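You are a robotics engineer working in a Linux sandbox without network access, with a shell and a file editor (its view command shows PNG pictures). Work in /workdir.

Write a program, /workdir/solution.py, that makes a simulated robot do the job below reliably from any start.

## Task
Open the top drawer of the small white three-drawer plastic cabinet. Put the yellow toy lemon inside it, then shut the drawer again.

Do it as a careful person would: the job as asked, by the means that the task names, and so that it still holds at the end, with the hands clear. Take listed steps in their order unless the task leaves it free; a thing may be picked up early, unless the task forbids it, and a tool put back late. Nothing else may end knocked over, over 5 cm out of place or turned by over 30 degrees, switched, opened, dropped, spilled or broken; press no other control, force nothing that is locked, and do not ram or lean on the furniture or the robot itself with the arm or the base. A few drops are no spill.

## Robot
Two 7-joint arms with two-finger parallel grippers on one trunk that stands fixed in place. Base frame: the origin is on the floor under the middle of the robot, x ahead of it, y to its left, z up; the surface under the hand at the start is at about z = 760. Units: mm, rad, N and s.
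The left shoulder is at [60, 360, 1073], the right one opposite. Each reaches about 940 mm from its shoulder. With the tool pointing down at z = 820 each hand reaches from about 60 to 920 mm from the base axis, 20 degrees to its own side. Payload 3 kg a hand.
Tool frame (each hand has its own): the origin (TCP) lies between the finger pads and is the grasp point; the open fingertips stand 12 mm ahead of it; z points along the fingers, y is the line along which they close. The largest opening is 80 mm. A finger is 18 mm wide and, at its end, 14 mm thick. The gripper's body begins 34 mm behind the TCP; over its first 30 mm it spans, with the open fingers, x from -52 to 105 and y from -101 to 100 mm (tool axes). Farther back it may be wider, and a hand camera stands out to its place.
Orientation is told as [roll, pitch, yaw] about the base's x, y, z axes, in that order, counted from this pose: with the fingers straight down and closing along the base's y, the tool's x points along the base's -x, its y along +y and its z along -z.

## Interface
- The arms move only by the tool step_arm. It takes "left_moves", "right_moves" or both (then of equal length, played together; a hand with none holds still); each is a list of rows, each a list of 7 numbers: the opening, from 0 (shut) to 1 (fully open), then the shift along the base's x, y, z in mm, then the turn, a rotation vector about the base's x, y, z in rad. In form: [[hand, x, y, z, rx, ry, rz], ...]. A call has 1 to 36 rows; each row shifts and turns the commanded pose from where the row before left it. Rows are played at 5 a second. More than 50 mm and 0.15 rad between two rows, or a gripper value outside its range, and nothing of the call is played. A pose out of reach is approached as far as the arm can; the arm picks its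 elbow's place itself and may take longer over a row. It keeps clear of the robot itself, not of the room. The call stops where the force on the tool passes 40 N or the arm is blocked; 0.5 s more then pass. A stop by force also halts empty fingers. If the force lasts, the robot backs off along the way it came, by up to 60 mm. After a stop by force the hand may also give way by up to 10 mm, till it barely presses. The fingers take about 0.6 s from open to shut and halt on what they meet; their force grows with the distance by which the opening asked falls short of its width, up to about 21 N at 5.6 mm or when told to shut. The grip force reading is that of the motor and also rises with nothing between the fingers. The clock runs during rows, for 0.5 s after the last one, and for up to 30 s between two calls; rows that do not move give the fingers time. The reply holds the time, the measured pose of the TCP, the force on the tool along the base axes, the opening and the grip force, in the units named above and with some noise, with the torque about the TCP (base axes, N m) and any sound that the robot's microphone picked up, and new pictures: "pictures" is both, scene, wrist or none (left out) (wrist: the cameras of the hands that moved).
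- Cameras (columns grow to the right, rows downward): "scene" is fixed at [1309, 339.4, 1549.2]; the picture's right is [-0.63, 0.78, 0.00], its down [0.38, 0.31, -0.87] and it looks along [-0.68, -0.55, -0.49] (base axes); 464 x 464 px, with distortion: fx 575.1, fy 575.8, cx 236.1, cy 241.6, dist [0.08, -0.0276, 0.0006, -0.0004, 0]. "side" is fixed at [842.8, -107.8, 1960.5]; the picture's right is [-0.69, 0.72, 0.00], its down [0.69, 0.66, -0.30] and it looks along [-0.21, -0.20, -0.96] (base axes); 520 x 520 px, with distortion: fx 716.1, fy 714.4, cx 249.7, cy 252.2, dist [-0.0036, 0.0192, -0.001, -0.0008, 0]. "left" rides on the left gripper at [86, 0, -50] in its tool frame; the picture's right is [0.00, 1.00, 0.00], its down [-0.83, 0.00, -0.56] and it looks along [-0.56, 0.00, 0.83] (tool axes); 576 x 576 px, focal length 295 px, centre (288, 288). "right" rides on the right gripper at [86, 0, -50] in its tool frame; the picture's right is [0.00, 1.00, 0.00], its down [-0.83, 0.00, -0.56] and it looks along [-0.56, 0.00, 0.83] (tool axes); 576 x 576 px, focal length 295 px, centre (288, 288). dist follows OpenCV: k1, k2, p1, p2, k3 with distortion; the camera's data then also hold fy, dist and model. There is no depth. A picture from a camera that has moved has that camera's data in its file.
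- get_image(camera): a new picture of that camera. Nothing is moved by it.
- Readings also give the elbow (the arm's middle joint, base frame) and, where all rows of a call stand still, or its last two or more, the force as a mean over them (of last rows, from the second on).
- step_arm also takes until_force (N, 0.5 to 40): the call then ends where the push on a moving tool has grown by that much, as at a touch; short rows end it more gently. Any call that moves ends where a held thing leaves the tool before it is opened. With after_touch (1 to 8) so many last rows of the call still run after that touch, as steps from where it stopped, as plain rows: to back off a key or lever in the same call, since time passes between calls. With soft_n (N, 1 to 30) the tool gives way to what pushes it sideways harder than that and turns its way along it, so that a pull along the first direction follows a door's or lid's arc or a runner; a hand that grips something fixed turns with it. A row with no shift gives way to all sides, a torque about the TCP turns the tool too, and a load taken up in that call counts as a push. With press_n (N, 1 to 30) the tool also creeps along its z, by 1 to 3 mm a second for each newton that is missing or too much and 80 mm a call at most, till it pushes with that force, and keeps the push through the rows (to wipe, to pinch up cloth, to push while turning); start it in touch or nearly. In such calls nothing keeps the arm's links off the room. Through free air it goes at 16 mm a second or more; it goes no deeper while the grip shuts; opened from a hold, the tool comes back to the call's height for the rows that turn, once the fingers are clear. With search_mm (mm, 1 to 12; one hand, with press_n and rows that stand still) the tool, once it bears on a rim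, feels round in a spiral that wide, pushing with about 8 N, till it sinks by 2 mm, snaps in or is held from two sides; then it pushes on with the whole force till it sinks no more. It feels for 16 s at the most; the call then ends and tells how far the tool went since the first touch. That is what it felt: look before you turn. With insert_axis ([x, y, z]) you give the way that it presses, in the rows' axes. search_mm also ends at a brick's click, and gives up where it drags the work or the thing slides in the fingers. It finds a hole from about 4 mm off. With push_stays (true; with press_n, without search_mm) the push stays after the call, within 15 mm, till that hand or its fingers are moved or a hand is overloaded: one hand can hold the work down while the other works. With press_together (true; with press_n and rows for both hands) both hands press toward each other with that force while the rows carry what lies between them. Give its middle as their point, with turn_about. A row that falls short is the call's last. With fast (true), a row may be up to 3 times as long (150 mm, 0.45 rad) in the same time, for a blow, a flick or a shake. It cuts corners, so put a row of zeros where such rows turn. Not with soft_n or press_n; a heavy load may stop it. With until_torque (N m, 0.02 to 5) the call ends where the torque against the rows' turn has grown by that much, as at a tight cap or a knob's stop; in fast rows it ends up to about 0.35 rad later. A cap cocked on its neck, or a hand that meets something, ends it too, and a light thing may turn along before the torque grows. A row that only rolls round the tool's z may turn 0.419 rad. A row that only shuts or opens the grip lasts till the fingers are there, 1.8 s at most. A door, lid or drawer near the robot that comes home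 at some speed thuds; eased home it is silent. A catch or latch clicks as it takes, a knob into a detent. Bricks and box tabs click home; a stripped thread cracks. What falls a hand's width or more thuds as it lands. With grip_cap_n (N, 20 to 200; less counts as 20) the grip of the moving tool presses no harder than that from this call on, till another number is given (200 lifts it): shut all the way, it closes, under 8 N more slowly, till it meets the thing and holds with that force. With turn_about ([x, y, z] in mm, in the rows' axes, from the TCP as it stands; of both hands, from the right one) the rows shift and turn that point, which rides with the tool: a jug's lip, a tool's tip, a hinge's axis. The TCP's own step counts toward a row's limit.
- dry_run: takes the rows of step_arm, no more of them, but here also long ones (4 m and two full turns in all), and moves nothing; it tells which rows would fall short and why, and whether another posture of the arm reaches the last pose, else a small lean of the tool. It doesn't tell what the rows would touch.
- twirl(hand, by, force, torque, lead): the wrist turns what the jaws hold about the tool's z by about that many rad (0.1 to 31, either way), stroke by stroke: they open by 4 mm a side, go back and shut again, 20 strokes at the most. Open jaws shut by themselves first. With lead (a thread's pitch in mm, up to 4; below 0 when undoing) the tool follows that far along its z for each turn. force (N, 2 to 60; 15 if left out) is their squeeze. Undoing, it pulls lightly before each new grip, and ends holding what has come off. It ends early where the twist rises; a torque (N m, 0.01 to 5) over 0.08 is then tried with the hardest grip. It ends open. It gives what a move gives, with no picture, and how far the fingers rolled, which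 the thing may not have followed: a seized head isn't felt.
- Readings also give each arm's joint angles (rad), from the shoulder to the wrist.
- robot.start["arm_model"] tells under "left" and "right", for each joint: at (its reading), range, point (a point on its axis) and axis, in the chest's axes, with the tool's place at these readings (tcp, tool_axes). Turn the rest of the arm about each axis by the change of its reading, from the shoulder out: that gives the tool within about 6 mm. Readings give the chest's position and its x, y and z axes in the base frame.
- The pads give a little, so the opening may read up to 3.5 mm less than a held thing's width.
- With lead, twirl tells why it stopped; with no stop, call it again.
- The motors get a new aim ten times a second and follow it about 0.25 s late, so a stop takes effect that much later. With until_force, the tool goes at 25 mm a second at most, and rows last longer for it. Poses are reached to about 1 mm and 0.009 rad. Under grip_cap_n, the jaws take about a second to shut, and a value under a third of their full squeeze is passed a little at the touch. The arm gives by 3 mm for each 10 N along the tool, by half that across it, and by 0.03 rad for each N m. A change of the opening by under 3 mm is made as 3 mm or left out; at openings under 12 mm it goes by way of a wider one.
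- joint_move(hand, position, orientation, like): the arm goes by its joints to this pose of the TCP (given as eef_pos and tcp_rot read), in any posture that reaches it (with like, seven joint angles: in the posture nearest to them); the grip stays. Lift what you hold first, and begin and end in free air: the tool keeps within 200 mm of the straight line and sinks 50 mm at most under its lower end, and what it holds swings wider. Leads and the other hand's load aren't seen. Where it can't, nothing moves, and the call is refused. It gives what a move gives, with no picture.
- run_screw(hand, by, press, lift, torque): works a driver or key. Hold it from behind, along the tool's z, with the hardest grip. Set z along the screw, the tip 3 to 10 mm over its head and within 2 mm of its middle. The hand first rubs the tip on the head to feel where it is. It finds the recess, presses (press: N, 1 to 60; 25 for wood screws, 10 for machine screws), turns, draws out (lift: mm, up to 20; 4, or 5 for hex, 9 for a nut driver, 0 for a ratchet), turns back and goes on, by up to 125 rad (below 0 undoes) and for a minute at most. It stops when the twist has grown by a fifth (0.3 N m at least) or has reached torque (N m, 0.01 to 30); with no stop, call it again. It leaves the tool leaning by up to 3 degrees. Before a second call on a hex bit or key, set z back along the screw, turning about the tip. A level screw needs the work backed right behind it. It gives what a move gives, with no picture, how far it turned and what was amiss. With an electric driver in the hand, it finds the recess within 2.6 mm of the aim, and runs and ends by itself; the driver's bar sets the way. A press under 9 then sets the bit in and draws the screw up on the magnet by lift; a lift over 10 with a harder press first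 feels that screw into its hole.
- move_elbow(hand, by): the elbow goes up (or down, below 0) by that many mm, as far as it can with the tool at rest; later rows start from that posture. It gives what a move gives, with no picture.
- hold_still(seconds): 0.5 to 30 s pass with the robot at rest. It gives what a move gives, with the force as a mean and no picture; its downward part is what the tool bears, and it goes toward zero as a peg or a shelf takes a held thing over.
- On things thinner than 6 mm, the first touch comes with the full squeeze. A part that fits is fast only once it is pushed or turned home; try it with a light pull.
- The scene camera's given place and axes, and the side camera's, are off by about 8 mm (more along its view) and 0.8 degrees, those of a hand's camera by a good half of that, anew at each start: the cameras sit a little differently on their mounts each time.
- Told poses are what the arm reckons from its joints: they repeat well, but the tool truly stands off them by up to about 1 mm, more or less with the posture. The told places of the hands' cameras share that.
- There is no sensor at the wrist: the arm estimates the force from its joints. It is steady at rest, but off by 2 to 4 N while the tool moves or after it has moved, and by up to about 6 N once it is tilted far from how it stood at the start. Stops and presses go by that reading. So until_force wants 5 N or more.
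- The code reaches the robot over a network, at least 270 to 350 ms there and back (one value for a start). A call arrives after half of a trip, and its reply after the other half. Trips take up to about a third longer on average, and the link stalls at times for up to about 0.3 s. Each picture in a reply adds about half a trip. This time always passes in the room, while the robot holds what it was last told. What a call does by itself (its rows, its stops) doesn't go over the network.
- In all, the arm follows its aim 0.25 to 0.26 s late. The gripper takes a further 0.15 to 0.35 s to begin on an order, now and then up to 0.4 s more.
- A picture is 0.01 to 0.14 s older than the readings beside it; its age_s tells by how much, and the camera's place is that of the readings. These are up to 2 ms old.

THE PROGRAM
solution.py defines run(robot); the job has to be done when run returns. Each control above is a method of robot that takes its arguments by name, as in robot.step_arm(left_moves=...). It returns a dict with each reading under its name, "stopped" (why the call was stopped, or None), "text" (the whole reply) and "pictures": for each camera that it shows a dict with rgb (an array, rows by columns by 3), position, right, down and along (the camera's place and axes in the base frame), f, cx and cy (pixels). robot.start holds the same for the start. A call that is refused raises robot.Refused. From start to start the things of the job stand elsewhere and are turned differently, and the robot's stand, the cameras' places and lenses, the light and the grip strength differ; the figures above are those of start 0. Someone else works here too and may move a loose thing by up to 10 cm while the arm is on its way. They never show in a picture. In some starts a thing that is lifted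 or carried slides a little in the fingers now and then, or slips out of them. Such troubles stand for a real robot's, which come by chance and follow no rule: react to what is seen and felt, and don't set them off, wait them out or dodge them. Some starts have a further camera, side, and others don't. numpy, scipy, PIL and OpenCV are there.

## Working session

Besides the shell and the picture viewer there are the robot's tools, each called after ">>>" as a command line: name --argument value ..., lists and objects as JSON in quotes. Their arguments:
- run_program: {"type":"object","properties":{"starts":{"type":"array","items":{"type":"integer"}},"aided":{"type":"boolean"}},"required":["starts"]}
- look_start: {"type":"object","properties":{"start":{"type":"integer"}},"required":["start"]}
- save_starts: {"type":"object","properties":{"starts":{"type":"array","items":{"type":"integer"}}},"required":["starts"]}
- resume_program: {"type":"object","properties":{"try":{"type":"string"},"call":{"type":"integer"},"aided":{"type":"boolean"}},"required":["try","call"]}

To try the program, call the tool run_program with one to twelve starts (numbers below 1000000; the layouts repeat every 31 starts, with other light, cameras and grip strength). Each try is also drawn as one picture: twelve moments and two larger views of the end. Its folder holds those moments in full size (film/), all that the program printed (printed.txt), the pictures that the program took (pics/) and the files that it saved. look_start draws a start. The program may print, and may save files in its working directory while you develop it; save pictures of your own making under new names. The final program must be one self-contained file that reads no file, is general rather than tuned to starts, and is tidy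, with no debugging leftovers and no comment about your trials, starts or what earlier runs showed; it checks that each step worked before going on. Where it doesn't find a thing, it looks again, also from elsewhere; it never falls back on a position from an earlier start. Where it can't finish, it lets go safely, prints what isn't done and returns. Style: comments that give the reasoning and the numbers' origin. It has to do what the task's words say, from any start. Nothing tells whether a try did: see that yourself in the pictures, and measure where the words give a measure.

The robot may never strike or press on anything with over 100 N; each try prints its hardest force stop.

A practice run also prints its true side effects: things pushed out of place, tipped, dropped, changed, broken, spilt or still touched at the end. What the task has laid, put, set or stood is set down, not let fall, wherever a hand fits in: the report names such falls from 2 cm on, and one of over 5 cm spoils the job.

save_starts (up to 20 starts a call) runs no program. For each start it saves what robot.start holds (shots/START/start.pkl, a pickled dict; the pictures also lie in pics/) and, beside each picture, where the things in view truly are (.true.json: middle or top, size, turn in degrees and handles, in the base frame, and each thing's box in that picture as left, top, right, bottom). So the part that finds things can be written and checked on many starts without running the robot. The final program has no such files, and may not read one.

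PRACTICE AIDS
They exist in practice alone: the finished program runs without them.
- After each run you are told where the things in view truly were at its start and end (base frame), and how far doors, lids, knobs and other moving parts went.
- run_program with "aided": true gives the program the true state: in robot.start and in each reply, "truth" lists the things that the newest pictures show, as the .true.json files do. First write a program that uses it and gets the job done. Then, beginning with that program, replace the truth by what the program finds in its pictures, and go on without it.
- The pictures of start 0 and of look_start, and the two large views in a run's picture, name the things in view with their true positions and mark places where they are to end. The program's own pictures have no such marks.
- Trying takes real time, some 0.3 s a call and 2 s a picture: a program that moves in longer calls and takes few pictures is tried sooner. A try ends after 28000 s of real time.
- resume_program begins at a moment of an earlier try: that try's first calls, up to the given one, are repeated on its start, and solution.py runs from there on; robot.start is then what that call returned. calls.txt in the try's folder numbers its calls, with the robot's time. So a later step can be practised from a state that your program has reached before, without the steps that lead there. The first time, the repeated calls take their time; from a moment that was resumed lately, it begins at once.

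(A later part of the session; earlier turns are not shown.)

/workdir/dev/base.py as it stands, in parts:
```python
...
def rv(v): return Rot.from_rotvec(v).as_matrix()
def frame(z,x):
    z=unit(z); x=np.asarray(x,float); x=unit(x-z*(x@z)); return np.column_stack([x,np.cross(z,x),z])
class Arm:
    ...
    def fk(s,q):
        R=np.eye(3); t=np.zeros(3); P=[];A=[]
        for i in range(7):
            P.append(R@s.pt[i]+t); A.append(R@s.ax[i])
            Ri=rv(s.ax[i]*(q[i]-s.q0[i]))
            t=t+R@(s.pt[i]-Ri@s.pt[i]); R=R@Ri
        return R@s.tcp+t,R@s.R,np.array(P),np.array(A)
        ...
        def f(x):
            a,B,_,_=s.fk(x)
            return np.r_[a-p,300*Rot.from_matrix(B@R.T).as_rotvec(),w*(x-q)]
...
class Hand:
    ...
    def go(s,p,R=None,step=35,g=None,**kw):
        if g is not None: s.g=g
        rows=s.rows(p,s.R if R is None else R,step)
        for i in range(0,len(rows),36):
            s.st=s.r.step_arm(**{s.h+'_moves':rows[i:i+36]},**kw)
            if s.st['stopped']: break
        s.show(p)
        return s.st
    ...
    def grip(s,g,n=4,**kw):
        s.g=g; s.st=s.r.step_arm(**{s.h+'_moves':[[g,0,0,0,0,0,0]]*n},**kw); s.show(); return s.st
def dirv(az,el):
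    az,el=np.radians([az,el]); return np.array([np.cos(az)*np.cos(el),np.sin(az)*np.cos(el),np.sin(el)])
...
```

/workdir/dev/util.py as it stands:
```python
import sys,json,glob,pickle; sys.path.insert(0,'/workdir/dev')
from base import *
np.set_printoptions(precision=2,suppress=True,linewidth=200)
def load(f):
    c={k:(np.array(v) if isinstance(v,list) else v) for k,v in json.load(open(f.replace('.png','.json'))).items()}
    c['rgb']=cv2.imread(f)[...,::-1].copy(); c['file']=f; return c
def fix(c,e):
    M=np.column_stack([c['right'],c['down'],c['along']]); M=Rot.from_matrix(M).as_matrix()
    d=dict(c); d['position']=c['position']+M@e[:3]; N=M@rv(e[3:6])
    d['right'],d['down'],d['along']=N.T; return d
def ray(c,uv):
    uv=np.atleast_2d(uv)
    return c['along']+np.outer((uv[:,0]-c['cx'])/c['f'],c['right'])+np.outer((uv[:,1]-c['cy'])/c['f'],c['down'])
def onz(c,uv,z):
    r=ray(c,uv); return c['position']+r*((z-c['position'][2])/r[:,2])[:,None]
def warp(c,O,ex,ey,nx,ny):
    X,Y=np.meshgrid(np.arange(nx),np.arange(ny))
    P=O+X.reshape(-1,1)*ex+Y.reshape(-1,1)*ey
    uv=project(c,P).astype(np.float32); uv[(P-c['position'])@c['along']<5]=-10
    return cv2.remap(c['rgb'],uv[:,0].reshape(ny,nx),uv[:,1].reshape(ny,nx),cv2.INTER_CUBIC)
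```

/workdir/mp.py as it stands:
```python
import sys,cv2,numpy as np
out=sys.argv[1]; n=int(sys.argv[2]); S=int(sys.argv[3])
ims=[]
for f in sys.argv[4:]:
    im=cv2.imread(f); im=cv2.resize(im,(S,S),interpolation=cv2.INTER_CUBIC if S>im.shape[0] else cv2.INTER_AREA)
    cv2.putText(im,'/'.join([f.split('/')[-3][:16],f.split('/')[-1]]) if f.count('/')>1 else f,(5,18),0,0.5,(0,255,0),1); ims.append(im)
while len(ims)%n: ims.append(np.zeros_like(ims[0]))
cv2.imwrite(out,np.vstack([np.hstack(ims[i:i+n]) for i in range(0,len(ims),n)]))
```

View /workdir/v/a.png

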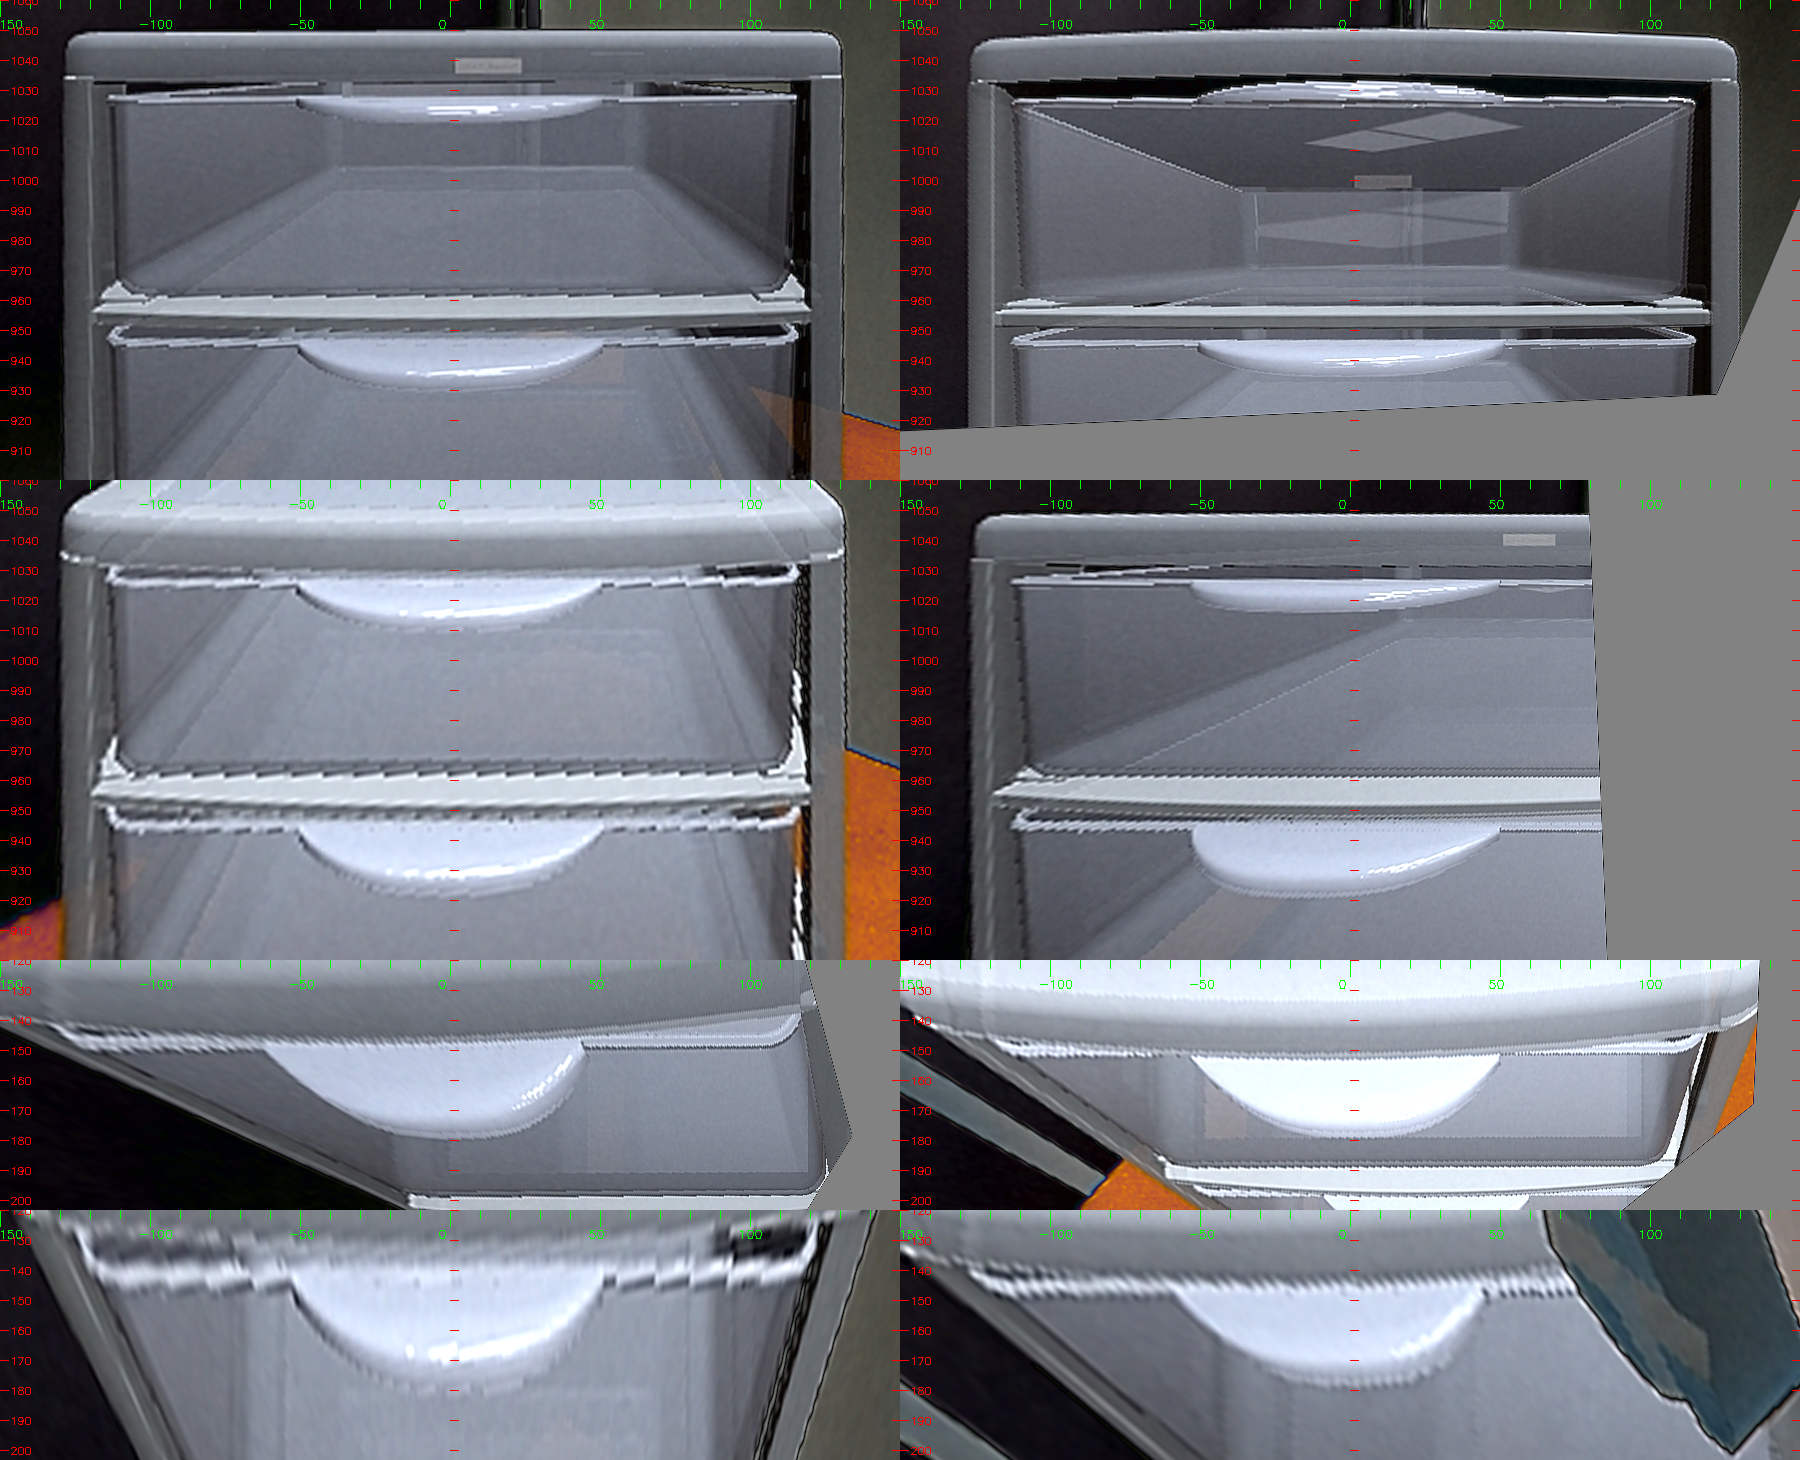

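```bash
cd /workdir; cat > dev/e1.py <<'E'
def tr(h,names=('top plastic drawer','small plastic cabinet','toy lemon')):
    for t in h.st.get('truth',[]):
        if t['name'] in names: print('   ',t['name'],t['centre'],t.get('now'),t.get('yaw'),t.get('tilt'))
def run(robot):
    np.set_printoptions(precision=2,suppress=True,linewidth=200)
    st=robot.start
    H=np.array([939,-257,1023.]); a=dirv(131.7,0); l=dirv(221.7,0); up=np.array([0,0,1.])
    L=Hand(robot,'left',st); L.go([620,200,1250],frame(dirv(-50,-70),-dirv(-50,0)))
    h=Hand(robot,'right',L.st)
    h.go([420,-250,1200]); h.go([620,-200,1200])
    h.go(H+a*200+up*120,frame(dirv(-35,-60),-up))
    R=frame(dirv(-33,0),-dirv(57,0))
    h.go(H+a*100,R,g=0.45)
    h.go(H+a*20,R,pictures='both'); tr(h)
    h.go(H-a*10,R,step=2,until_force=6,pictures='both'); tr(h); print(h.st['text'],(h.p-H)@a)
    h.go(h.p+a*3,R); print((h.p-H)@a)
    h.grip(0,5,pictures='both'); tr(h); print(h.st['text'])
    for i in range(4):
        h.go(h.p+a*49,R,step=8,soft_n=5,pictures='both'); tr(h); print((h.p-H)@a,(h.p-H)@l)
    robot.get_image(camera='left')
    h.grip(0.45,4,pictures='both'); tr(h)
    h.go(h.p+a*40,R,pictures='both'); tr(h)
    h.go(h.p+up*150,frame(dirv(-35,-60),-up),pictures='both'); tr(h)
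    h.go([800,-200,1200],frame(dirv(-20,-75),-up),pictures='both'); tr(h)
    h.go([780,-260,1130],frame(dirv(30,-65),-up),pictures='both'); tr(h)
E
cat dev/base.py dev/e1.py > solution.py
```

```text
(no output)
```

>>> run_program --starts '[0]' --aided true

```text
start 0: the program ran to its end; ended at 46 s after 19 calls; force stops 0; side effects: none; picture: runs/005_start0/film.png
truly, at the start (base frame, mm): top plastic drawer middle [1052.0, -384.0, 976.0], slid to 0.0 (shut 0.0, open 210.0); toy lemon middle [572.0, -366.0, 785.0], turned -22.0 degrees; tilt lock knob middle [413.0, -535.0, 1233.0], turned to 0.0 degrees (shut 0.0, open 90.0); camera pan head middle [423.0, -552.0, 1215.0], turned to -0.0 degrees (shut 0.0, open 35.0); side depth camera middle [441.0, -537.0, 1262.0], turned to 27.0 degrees (shut 0.0, open 55.0); pan lock knob middle [430.0, -573.0, 1212.0], turned to 0.0 degrees (shut 0.0, open 90.0); side camera plug middle [466.0, -562.0, 1231.0], turned -90.0 degrees; memory stick middle [339.0, -479.0, 839.0], turned -90.0 degrees; side camera cable middle [406.0, -628.0, 922.0]; recorder power switch middle [279.0, -479.0, 824.0], turned to -11.0 degrees (shut -11.0, open 11.0); recorder cable plug middle [334.0, -539.0, 839.0], turned -90.0 degrees; camera recorder middle [305.0, -545.0, 791.0], turned -90.0 degrees; record button middle [279.0, -605.0, 823.0], slid to -0.0 (shut 0.0, open 2.0)
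truly, at the end (base frame, mm): top plastic drawer middle [928.0, -246.0, 976.0], slid to 194.6 (shut 0.0, open 210.0); toy lemon middle [572.0, -366.0, 785.0], turned -22.0 degrees; top plastic drawer inside top [896.0, -211.0, 963.0], turned -138.0 degrees; coffee pod middle [744.0, -293.0, 782.0], turned -65.0 degrees; small plastic cabinet middle [1061.0, -393.0, 918.0], turned -138.0 degrees; toy pepper middle [824.0, -207.0, 782.0], turned -114.0 degrees; marker cap middle [703.0, -213.0, 769.0], turned -124.0 degrees; marker middle [731.0, -172.0, 769.0], turned -124.0 degrees; toy carrot middle [636.0, -178.0, 780.0], turned -20.0 degrees; middle plastic drawer middle [1059.0, -391.0, 896.0], slid to 0.0 (shut 0.0, open 210.0); shim block middle [881.0, -383.0, 775.0], turned -128.0 degrees; small screwdriver middle [736.0, -53.0, 767.0], turned -43.0 degrees; flat wooden bar middle [830.0, -24.0, 767.0], turned -63.0 degrees; toy eggplant middle [572.0, -97.0, 776.0], turned -81.0 degrees; bottom plastic drawer middle [1059.0, -391.0, 815.0], slid to 0.0 (shut 0.0, open 210.0); shim block middle [1045.0, -211.0, 775.0], turned -134.0 degrees
truly, parts that move: top plastic drawer slides from 0 (shut) to 210 (open) mm: 0 at the start, 0 to 194.8 on the way, 194.6 at the end; tilt lock knob turns from 0 (shut) to 90 (open) degrees: 0 at the start, 0 to 0 on the way, 0 at the end; camera pan head turns from 0 (shut) to 35 (open) degrees: -0 at the start, -0 to -0 on the way, -0 at the end; side depth camera turns from 0 (shut) to 55 (open) degrees: 27 at the start, 27 to 27 on the way, 27 at the end; pan lock knob turns from 0 (shut) to 90 (open) degrees: 0 at the start, 0 to 0 on the way, 0 at the end; recorder power switch turns from -11 (shut) to 11 (open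) degrees: -11 at the start, -11 to -11 on the way, -11 at the end; record button slides from 0 (shut) to 2 (open) mm: -0 at the start, -0 to -0 on the way, -0 at the end; middle plastic drawer slides from 0 (shut) to 210 (open) mm: 0 at the start, 0 to 0 on the way, 0 at the end
ne None
    toy lemon [572.0, -366.0, 785.0] None -22.0 0
    small plastic cabinet [1061.0, -394.0, 918.0] None -138.0 0
90.46262299334325 0.966354574803588
right t 28.9 p [ 844.3 -153.  1023.4] rot [-1.565, 0.0, 0.99] F [0.8, -1.1, 0.1] o 6.6 20.8 q [ 0.69  0.79 -0.36  1.45 -1.74  0.98  0.76] el [294.1, -204.8, 1240.0] stop None err 1.3
    top plastic drawer [961.0, -282.0, 976.0] 146.4 None None
    toy lemon [572.0, -366.0, 785.0] None -22.0 0
    small plastic cabinet [1061.0, -393.0, 918.0] None -138.0 0
140.6476855434487 1.52267897837309
right t 31.4 p [ 811.4 -117.4 1023.3] rot [-1.569, 0.001, 0.993] F [-0.6, 1.0, -0.7] o 6.6 21.1 q [ 0.76  0.74 -0.35  1.52 -1.72  1.05  0.76] el [274.9, -193.1, 1252.9] stop None err 1.0
    top plastic drawer [928.0, -246.0, 976.0] 194.8 None None
    toy lemon [572.0, -366.0, 785.0] None -22.0 0
189.11408350093708 2.404874549867204
right t 34.1 p [ 811.5 -117.2 1023.1] rot [-1.566, 0.0, 1.0] F [0.9, 1.4, -2.1] o 35.6 0.0 q [ 0.76  0.74 -0.35  1.53 -1.73  1.04  0.77] el [275.0, -193.9, 1254.0] stop None 
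    top plastic drawer [928.0, -246.0, 976.0] 194.6 None None
    toy lemon [572.0, -366.0, 785.0] None -22.0 0
right t 35.6 p [ 784.8  -87.1 1023. ] rot [-1.566, 0.0, 0.991] F [0.7, -0.2, -0.9] o 35.6 0.0 q [ 0.81  0.72 -0.32  1.57 -1.69  1.11  0.76] el [262.0, -183.8, 1260.1] stop None err 0.3
    top plastic drawer [928.0, -246.0, 976.0] 194.6 None None
    toy lemon [572.0, -366.0, 785.0] None -22.0 0
right t 39.9 p [ 784.7  -86.3 1173.2] rot [-0.005, -0.52, -0.613] F [1.8, -1.4, -0.6] o 35.6 0.2 q [ 0.47  0.61 -0.01  1.05 -0.47  1.26  1.17] el [281.0, -249.0, 1285.9] stop None err 0.8
    top plastic drawer [928.0, -246.0, 976.0] 194.6 None None
    toy lemon [572.0, -366.0, 785.0] None -22.0 0
right t 42.5 p [ 800.1 -200.4 1200.3] rot [0.003, -0.265, -0.349] F [0.2, -0.8, 0.9] o 35.6 0.1 q [ 0.2   0.59  0.08  0.96 -0.2   1.37  0.63] el [297.1, -305.0, 1291.0] stop None err 0.5
    top plastic drawer [928.0, -246.0, 976.0] 194.6 None None
    toy lemon [572.0, -366.0, 785.0] None -22.0 0
    small plastic cabinet [1061.0, -393.0, 918.0] None -138.0 0
right t 45.4 p [ 780.8 -259.5 1130.1] rot [-0.002, -0.438, 0.524] F [-0.3, -1.1, -0.2] o 35.6 0.0 q [-0.13  0.33  0.28  1.62  0.11  0.8  -0.47] el [238.8, -361.0, 1345.9] stop None err 0.9
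    top plastic drawer [928.0, -246.0, 976.0] 194.6 None None
    toy lemon [572.0, -366.0, 785.0] None -22.0 0
    small plastic cabinet [1061.0, -393.0, 918.0] None -138.0 0
```

```bash
cd /workdir; grep -v "lemon\|^left_\|chest" runs/005_start0/printed.txt | cut -c1-230 | head -50; ls runs/005_start0/pics/*png | tr '\n' ' '
```

```text
left t 2.3 p [ 619.7  199.6 1250.2] rot [0.003, -0.353, -0.881] F [0.7, -2.7, 0.4] o 80.0 0.1 q [ 0.36 -0.11 -0.13  1.83  0.21  1.15 -0.72] el [107.9, 354.0, 1396.0] stop None err 0.5
right t 3.9 p [ 419.8 -249.2 1199.8] rot [-0.003, 0.002, -0.002] F [0.6, -0.2, 1.0] o 80.0 0.1 q [ 0.08 -0.58  0.17  2.29  0.09  1.43  0.21] el [-47.1, -355.0, 1381.0] stop None err 0.8
right t 5.9 p [ 619.8 -200.3 1200. ] rot [-0.002, 0.004, -0.002] F [0.4, -0.4, 1.0] o 80.0 0.0 q [ 0.07  0.07  0.22  1.65 -0.02  1.43  0.29] el [160.1, -334.9, 1383.0] stop None err 0.4
right t 8.2 p [ 805.6 -107.3 1143. ] rot [-0.002, -0.522, -0.609] F [2.2, -1.7, 0.2] o 80.0 0.0 q [ 0.36  0.64  0.09  1.08 -0.54  1.2   1.18] el [294.9, -262.9, 1277.8] stop None err 0.5
right t 12.2 p [ 873.5 -183.1 1023.5] rot [-1.571, -0.002, 0.997] F [0.7, 0.3, -0.6] o 35.8 0.1 q [ 0.62  0.84 -0.37  1.36 -1.76  0.92  0.76] el [311.0, -218.0, 1226.1] stop None err 1.4
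right t 13.8 p [ 925.6 -242.5 1022.9] rot [-1.569, 0.0, 0.995] F [0.4, 0.9, -1.4] o 35.8 0.0 q [ 0.48  0.96 -0.38  1.15 -1.76  0.8   0.7 ] el [342.9, -246.9, 1189.9] stop None err 0.5
    top plastic drawer [1052.0, -384.0, 976.0] 0.0 None None
    small plastic cabinet [1054.0, -386.0, 918.0] None -138.0 0
right t 17.9 p [ 944.9 -264.3 1022.7] rot [-1.571, 0.0, 0.996] F [-0.1, 2.6, -2.2] o 35.9 0.4 q [ 0.42  1.03 -0.38  1.04 -1.74  0.76  0.67] el [355.9, -261.9, 1171.0] stop None err 0.8
    top plastic drawer [1059.0, -392.0, 976.0] 0.0 None None
    small plastic cabinet [1061.0, -394.0, 918.0] None -138.0 0
time_s: 17.9
right_eef_pos: [944.9, -264.3, 1022.7]
right_tcp_rot: [-1.571, 0.0, 0.996]
right_contact_force: [-0.1, 2.6, -2.2]
right_ft_torque: [-0.27, 0.37, 0.14]
right_opening: 35.9
right_grasp_force: 0.4
right_joint angles: [0.417, 1.028, -0.375, 1.04, -1.74, 0.756, 0.67]
right_elbow: [355.9, -261.9, 1171.0]
right joints allow a turn about the tool's z of: [1.396, -4.189]
right t 19.1 p [ 943.6 -263.6 1023. ] rot [-1.571, 0.0, 0.995] F [1.8, 0.2, -1.7] o 35.8 0.0 q [ 0.42  1.02 -0.38  1.05 -1.74  0.76  0.67] el [354.8, -261.2, 1171.9] stop None err 1.7
-7.987871634493675
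right t 21.5 p [ 943.  -262.6 1023.2] rot [-1.572, 0.0, 0.995] F [0.7, 1.5, 0.2] o 6.6 21.2 q [ 0.43  1.02 -0.38  1.05 -1.74  0.76  0.67] el [354.2, -259.9, 1172.9] stop None 
    top plastic drawer [1059.0, -392.0, 976.0] 0.1 None None
    small plastic cabinet [1062.0, -394.0, 918.0] None -138.0 0
time_s: 21.5
right_eef_pos: [943.0, -262.6, 1023.2]
right_tcp_rot: [-1.572, 0.0, 0.995]
right_contact_force: [0.7, 1.5, 0.2]
right_mean force: [0.86, 1.27, -0.64]
right_ft_torque: [-0.15, 0.37, 0.12]
right_opening: 6.6
right_grasp_force: 21.2
right_joint angles: [0.426, 1.021, -0.377, 1.052, -1.742, 0.763, 0.674]
right_elbow: [354.2, -259.9, 1172.9]
right joints allow a turn about the tool's z of: [1.396, -4.189]
right t 24.0 p [ 910.5 -226.3 1023.3] rot [-1.574, 0.001, 0.993] F [1.5, -2.4, 1.2] o 6.6 21.6 q [ 0.53  0.93 -0.39  1.22 -1.76  0.83  0.73] el [334.0, -237.0, 1202.0] stop None err 0.3
    top plastic drawer [1027.0, -356.0, 976.0] 48.2 None None
    small plastic cabinet [1061.0, -394.0, 918.0] None -138.0 0
41.880857303810785 0.8566163072447887
right t 26.5 p [ 878.1 -190.1 1023.4] rot [-1.578, 0.007, 0.99] F [1.3, -1.3, 1.3] o 6.6 20.8 q [ 0.61  0.85 -0.38  1.35 -1.76  0.91  0.75] el [314.1, -219.0, 1221.9] stop None err 0.4
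    top plastic drawer [995.0, -320.0, 976.0] 96.7 None None
    small plastic cabinet [1061.0, -394.0, 918.0] None -138.0 0
90.46262299334325 0.966354574803588
right t 28.9 p [ 844.3 -153.  1023.4] rot [-1.565, 0.0, 0.99] F [0.8, -1.1, 0.1] o 6.6 20.8 q [ 0.69  0.79 -0.36  1.45 -1.74  0.98  0.76] el [294.1, -204.8, 1240.0] stop None err 1.3
    top plastic drawer [961.0, -282.0, 976.0] 146.4 None None
    small plastic cabinet [1061.0, -393.0, 918.0] None -138.0 0
140.6476855434487 1.52267897837309
right t 31.4 p [ 811.4 -117.4 1023.3] rot [-1.569, 0.001, 0.993] F [-0.6, 1.0, -0.7] o 6.6 21.1 q [ 0.76  0.74 -0.35  1.52 -1.72  1.05  0.76] el [274.9, -193.1, 1252.9] stop None err 1.0
runs/005_start0/pics/000_left.png runs/005_start0/pics/000_right.png runs/005_start0/pics/000_scene.png runs/005_start0/pics/000_side.png runs/005_start0/pics/008_right.png runs/005_start0/pics/008_scene.png runs/005_start0/pics/009_right.png runs/005_start0/pics/009_scene.png runs/005_start0/pics/011_right.png runs/005_start0/pics/011_scene.png runs/005_start0/pics/012_right.png runs/005_start0/pics/012_scene.png runs/005_start0/pics/013_right.png runs/005_start0/pics/013_scene.png runs/005_start0/pics/014_right.png runs/005_start0/pics/014_scene.png runs/005_start0/pics/015_right.png runs/005_start0/pics/015_scene.png runs/005_start0/pics/016_left.png runs/005_start0/pics/017_right.png runs/005_start0/pics/017_scene.png runs/005_start0/pics/018_right.png runs/005_start0/pics/018_scene.png runs/005_start0/pics/019_right.png runs/005_start0/pics/019_scene.png runs/005_start0/pics/020_right.png runs/005_start0/pics/020_scene.png runs/005_start0/pics/021_right.png runs/005_start0/pics/021_scene.png 
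```

View /workdir/runs/005_start0/film.png

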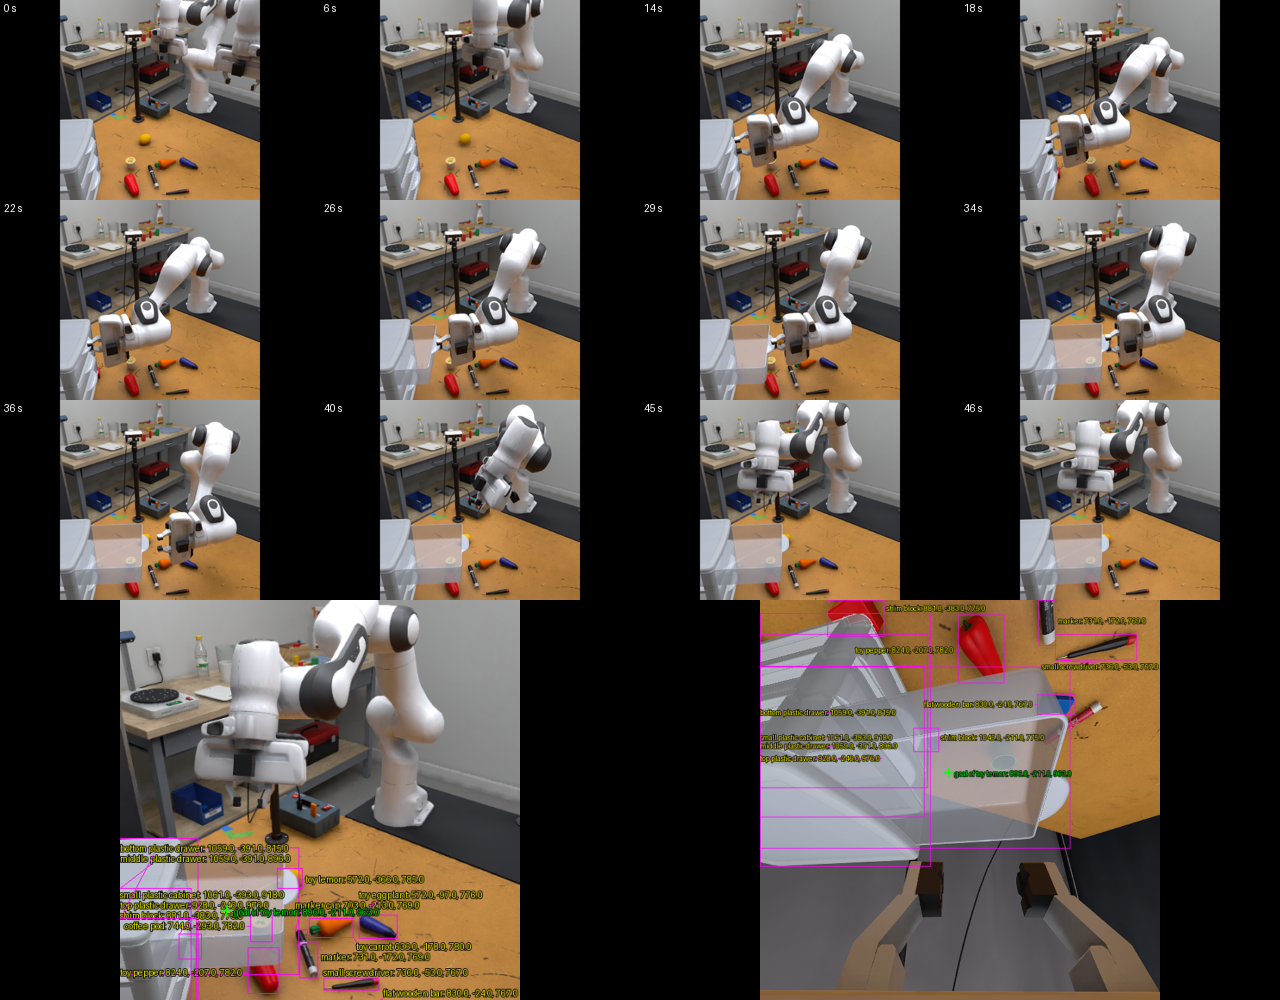

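```bash
cd /workdir; cat > dev/t2.py <<'E'
from util import *
import re
d=pickle.load(open('/workdir/shots/0/start.pkl','rb'))
A=Arm(d,'right')
def sim(q,p,R,n=30):
    p0,Ra,_,_=A.fk(q); w=Rot.from_matrix(R@Ra.T).as_rotvec()
    for k in range(1,n+1):
        pt=p0+(p-p0)*k/n; Rt=rv(w*k/n)@Ra
        for it in range(2):
            a,B,P,X=A.fk(q)
            J=np.vstack([np.cross(X,a-P).T/1000,X.T])
            q=q+np.linalg.pinv(J)@np.r_[(pt-a)/1000,Rot.from_matrix(Rt@B.T).as_rotvec()]
    return q
for r in ('003','004','005'):
    Q=[]
    for line in open(f'runs/{r}_start0/printed.txt'):
        if line.startswith('right t'):
            Q.append(np.array(re.search(r' q \[(.*?)\]',line).group(1).split(),float))
    for a,b in zip(Q,Q[1:]):
        p,R,P,_=A.fk(b); q=sim(a,p,R)
        print(r,b,q-b,'%.0f'%np.linalg.norm(A.fk(q)[2][3]-P[3]))
E
python3 dev/t2.py; python3 mp.py v/a.png 3 640 runs/005_start0/pics/{008_right,011_right,015_right,016_left,019_right,020_right}.png
```

```text
003 [ 0.07  0.07  0.22  1.65 -0.02  1.43  0.29] [-0.01  0.    0.01 -0.   -0.    0.    0.  ] 0
003 [ 0.36  0.63  0.09  1.09 -0.54  1.19  1.19] [-0.    0.    0.01 -0.   -0.    0.    0.  ] 0
003 [ 0.53  0.66 -0.18  1.33 -1.09  0.92  1.71] [-0. -0.  0. -0. -0.  0.  0.] 0
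003 [ 1.    1.02 -0.96  1.35 -1.03  0.72  2.04] [-0.33 -0.21  0.57 -0.03 -0.47  0.27  0.08] 75
003 [ 0.86  1.08 -0.95  1.23 -1.02  0.65  2.01] [-0. -0.  0. -0. -0.  0.  0.] 0
003 [ 1.02  1.09 -0.99  1.35 -0.99  0.69  2.07] [-0.02 -0.02  0.04 -0.   -0.04  0.02  0.01] 6
003 [ 1.21  1.72 -1.6   1.47  0.4   0.39  2.07] [-0.12 -0.58  0.48 -0.05 -1.34  0.15  0.76] 148
003 [ 1.2   1.72 -1.6   1.46  0.4   0.39  2.08] [-0.  0. -0. -0.  0.  0. -0.] 0
004 [ 0.07  0.07  0.22  1.65 -0.02  1.43  0.29] [-0.01  0.    0.01 -0.   -0.    0.    0.  ] 0
004 [-0.11  0.19  0.14  1.79  0.22  0.67 -0.47] [-0.01  0.    0.01  0.   -0.   -0.    0.  ] 0
004 [-0.39  0.36  0.46  1.8   1.08  0.41 -1.52] [-0.  0.  0.  0. -0. -0.  0.] 0
004 [-0.26  0.53  0.42  1.61  0.94  0.34 -1.38] [ 0.   -0.   -0.01 -0.    0.    0.   -0.  ] 1
004 [ 0.33  0.51 -0.24  1.49  0.26  0.47 -0.2 ] [ 0.01  0.   -0.01 -0.    0.01  0.   -0.01] 1
004 [ 0.33  0.91 -0.39  0.62  0.15  1.15  0.31] [ 0.    0.   -0.01  0.    0.01 -0.   -0.  ] 0
004 [ 1.06  0.91 -1.    1.38 -0.34  0.68  1.41] [ 0.01  0.01 -0.01  0.    0.02 -0.   -0.01] 2
004 [ 1.05  1.08 -1.07  1.43 -0.92  0.5   0.44] [-0.01 -0.01  0.02 -0.   -0.03  0.01  0.01] 4
004 [ 0.93  1.26 -1.16  1.25 -0.98  0.48  0.59] [ 0.    0.   -0.01  0.    0.01 -0.   -0.  ] 1
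005 [ 0.07  0.07  0.22  1.65 -0.02  1.43  0.29] [-0.01  0.    0.01 -0.   -0.    0.    0.  ] 0
005 [ 0.36  0.64  0.09  1.08 -0.54  1.2   1.18] [-0.  0.  0. -0. -0.  0.  0.] 0
005 [ 0.62  0.84 -0.37  1.36 -1.76  0.92  0.76] [-0.01 -0.    0.02  0.   -0.01  0.01 -0.  ] 2
005 [ 0.48  0.96 -0.38  1.15 -1.76  0.8   0.7 ] [-0. -0.  0.  0. -0.  0. -0.] 0
005 [ 0.42  1.03 -0.38  1.04 -1.74  0.76  0.67] [-0.   -0.    0.01  0.   -0.    0.   -0.  ] 1
005 [ 0.42  1.02 -0.38  1.05 -1.74  0.76  0.67] [ 0.  0. -0. -0.  0. -0.  0.] 0
005 [ 0.43  1.02 -0.38  1.05 -1.74  0.76  0.67] [-0. -0.  0.  0. -0.  0. -0.] 0
005 [ 0.53  0.93 -0.39  1.22 -1.76  0.83  0.73] [-0. -0.  0.  0. -0.  0. -0.] 0
005 [ 0.61  0.85 -0.38  1.35 -1.76  0.91  0.75] [ 0.    0.   -0.01 -0.    0.   -0.    0.  ] 1
005 [ 0.69  0.79 -0.36  1.45 -1.74  0.98  0.76] [-0. -0.  0.  0. -0.  0. -0.] 0
005 [ 0.76  0.74 -0.35  1.52 -1.72  1.05  0.76] [-0. -0.  0.  0. -0.  0. -0.] 1
005 [ 0.76  0.74 -0.35  1.53 -1.73  1.04  0.77] [ 0.  0. -0. -0.  0. -0.  0.] 0
005 [ 0.81  0.72 -0.32  1.57 -1.69  1.11  0.76] [ 0.  0. -0. -0.  0. -0.  0.] 1
005 [ 0.47  0.61 -0.01  1.05 -0.47  1.26  1.17] [-0.01  0.    0.01 -0.   -0.01  0.    0.  ] 1
005 [ 0.2   0.59  0.08  0.96 -0.2   1.37  0.63] [-0.01  0.    0.01 -0.   -0.01  0.    0.  ] 1
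005 [-0.13  0.33  0.28  1.62  0.11  0.8  -0.47] [-0.01  0.    0.01  0.   -0.   -0.    0.  ] 1
```

View /workdir/v/a.png

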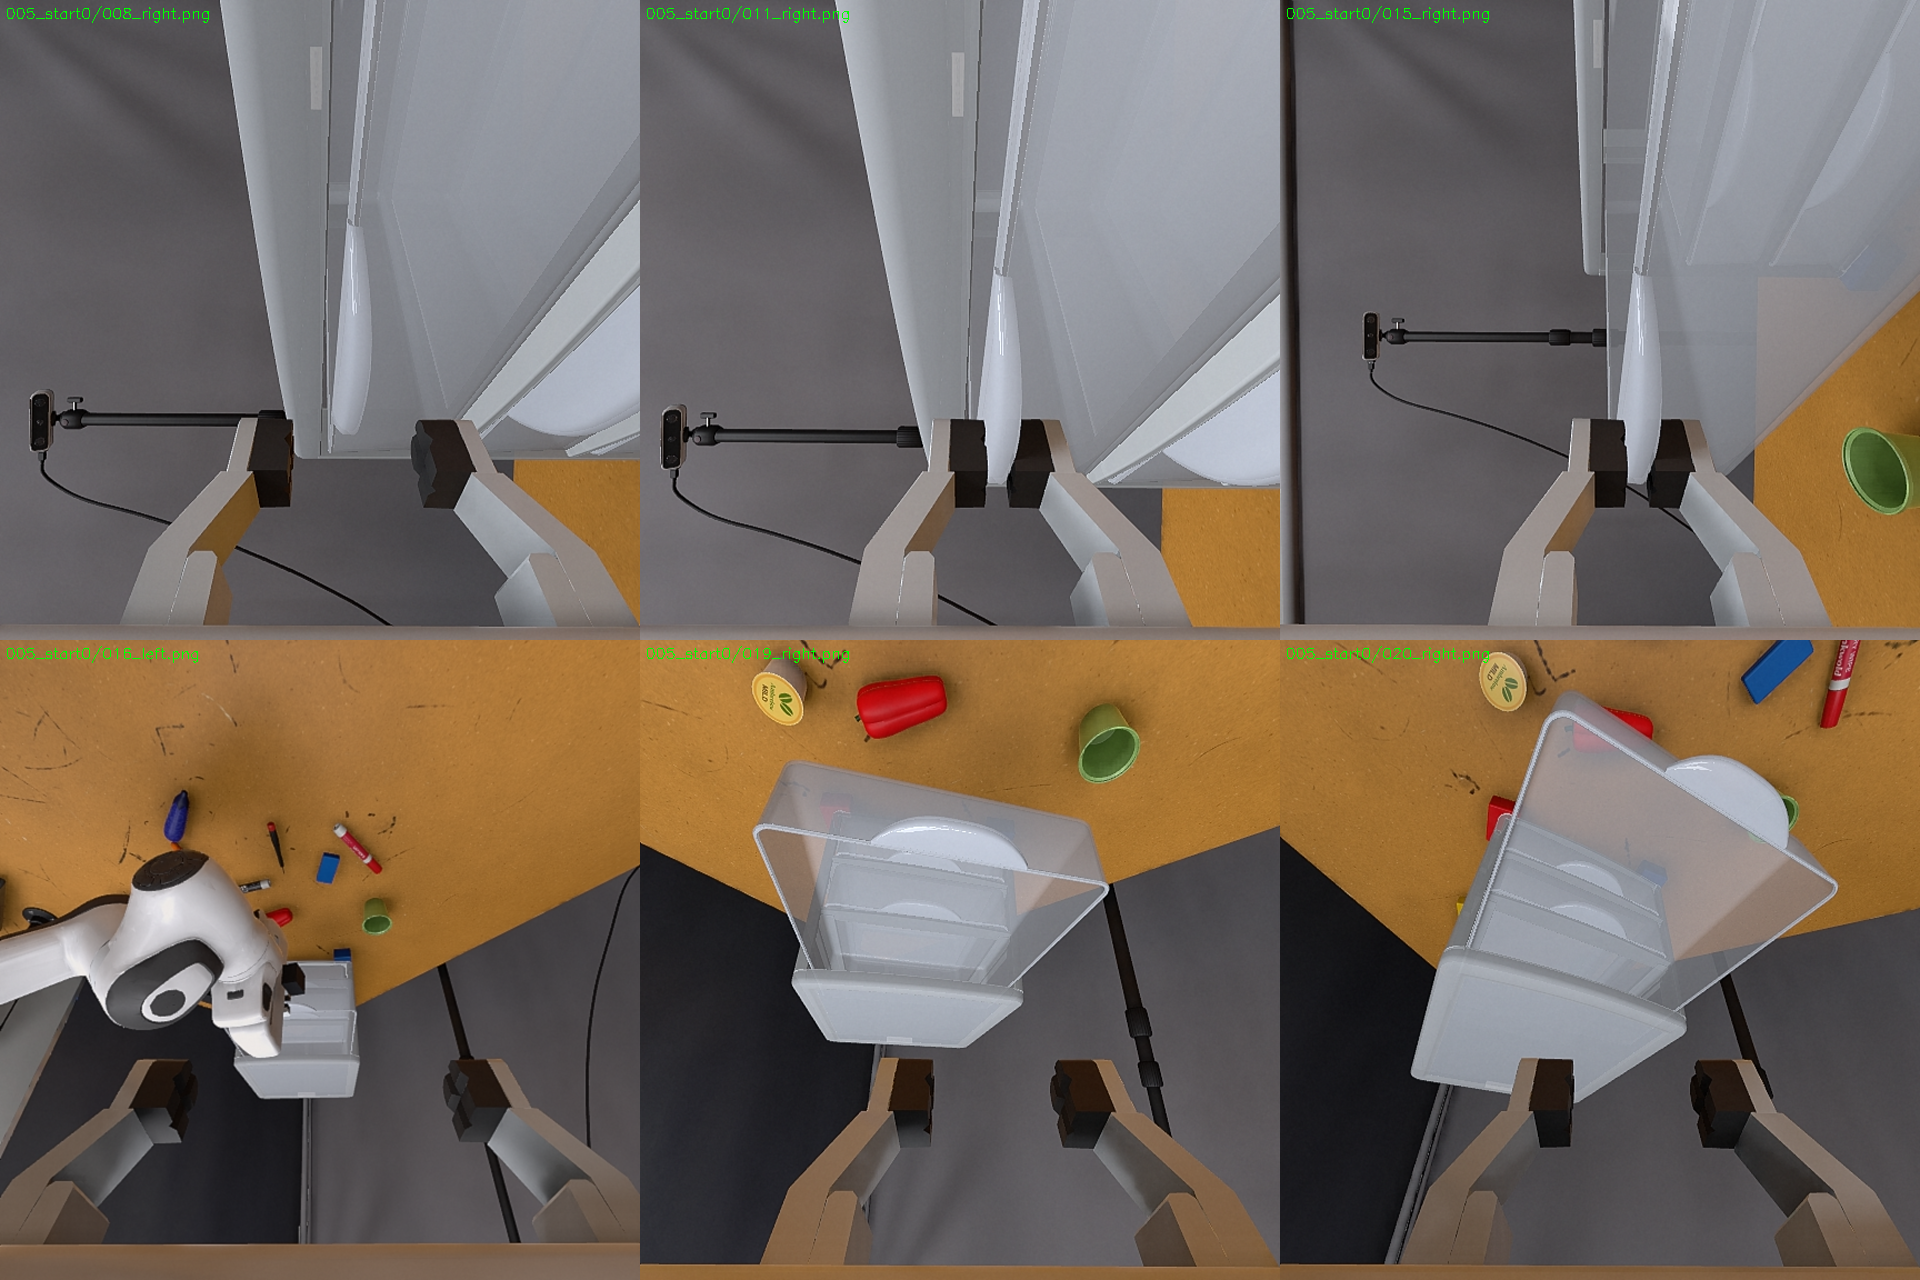

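```bash
cd /workdir; cat > dev/e1.py <<'E'
def run(robot):
    np.set_printoptions(precision=2,suppress=True,linewidth=200)
    st=robot.start
    T={t['name']:t for t in st['truth']}
    H=np.array(T['top plastic drawer']['handles'][0]); a=dirv(131.7,0); l=dirv(221.7,0); up=np.array([0,0,1.])
    L=Hand(robot,'left',st); L.go([430,330,1250],frame(-up,-dirv(-35,0)),pictures='wrist')
    h=Hand(robot,'right',L.st)
    h.go([h.p[0],-150,h.p[2]]); h.go([430,-120,1250],frame(-up,-dirv(-15,0)),pictures='wrist')
    h.go([660,-100,1230],frame(-up,-dirv(-40,0)),pictures='wrist')
    h.go(H+a*170+up*120+l*20,frame(dirv(-38,-60),-up),pictures='wrist')
    h.go(H+a*90+up*140+l*40,frame(dirv(-15,-60),-up),pictures='wrist')
    R=frame(dirv(-33,0),-dirv(57,0))
    h.go(H+a*150+up*60-l*20,frame(dirv(-40,-25),-dirv(50,0)),pictures='wrist')
    h.go(H+a*90,R,pictures='wrist')
    h.go(H+a*35,R,g=0.45,pictures='wrist')
E
cat dev/base.py dev/e1.py > solution.py
cat > dev/t3.py <<'E'
from util import *
# Panda link spheres (mm, link frames)
SPH={2:[(0,0,30,58),(0,0,80,55),(0,-120,0,58),(0,-170,0,58)],
3:[(0,0,-60,55),(0,0,-100,60),(80,60,0,55),(80,20,0,55)],
4:[(0,0,20,55),(0,0,60,55),(-80,95,0,58),(-80,60,0,55)],
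5:[(0,30,0,50),(0,82,0,50),(0,0,-220,55),(0,52,-180,42),(0,80,-140,32),(0,85,-110,32),(0,90,-80,32),(0,95,-50,32)],
6:[(0,0,9,50),(88,35,0,48),(88,0,0,48),(88,-15,0,48)],
7:[(0,0,70,46),(20,40,80,24),(40,20,80,24),(45,45,85,25)]}
DH=[(0,333,0),(0,0,-1),(0,316,1),(82.5,0,1),(-82.5,384,-1),(0,0,1),(88,0,1)]
def frames(q):
    T=np.eye(4);T[:3,3]=[60,-360,740];o=[]
    for (a,d,al),t in zip(DH,q):
        A=np.eye(4);A[:3,:3]=rv([al*np.pi/2,0,0]);A[0,3]=a
        B=np.eye(4);B[:3,:3]=rv([0,0,t]);B[2,3]=d
        T=T@A@B;o.append(T)
    return o
d=pickle.load(open('shots/0/start.pkl','rb')); q=np.array(d['right_joint angles'])
qq=q*[1,1,1,-1,1,1,1]+[0,0,0,0,0,0,0]; qq[5]=np.pi-q[5]
F=frames(qq); print([f[:3,3] for f in F], F[-1][:3,3]+F[-1][:3,2]*207,d['right_eef_pos'],F[-1][:3,:3])
for s in (10,1):
  d=pickle.load(open(f'shots/{s}/start.pkl','rb')); q=np.array(d['right_joint angles'])
  for s5 in (1,-1):
    qq=q*[1,1,1,-1,s5,1,1]; qq[5]=np.pi-q[5]
    F=frames(qq); print(F[-1][:3,3]+F[-1][:3,2]*207,d['right_eef_pos'])
E
python3 dev/t3.py
```

```text
[array([  60., -360., 1073.]), array([  60., -360., 1073.]), array([-160.2 , -361.1 , 1299.64]), array([-101.03, -362.21, 1357.12]), array([ 291.62, -365.14, 1365.9 ]), array([ 291.62, -365.14, 1365.9 ]), array([ 379.62, -365.57, 1365.68])] [ 379.11 -365.56 1158.68] [378.9, -365.3, 1158.9] [[ 1. -0. -0.]
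 [-0. -1.  0.]
 [-0. -0. -1.]]
[ 527.13 -440.93 1254.76] [527.3, -441.1, 1254.4]
[ 528.21 -434.15 1254.88] [527.3, -441.1, 1254.4]
[ 525.72 -371.66 1160.43] [525.8, -371.2, 1160.6]
[ 525.72 -371.66 1160.43] [525.8, -371.2, 1160.6]
```

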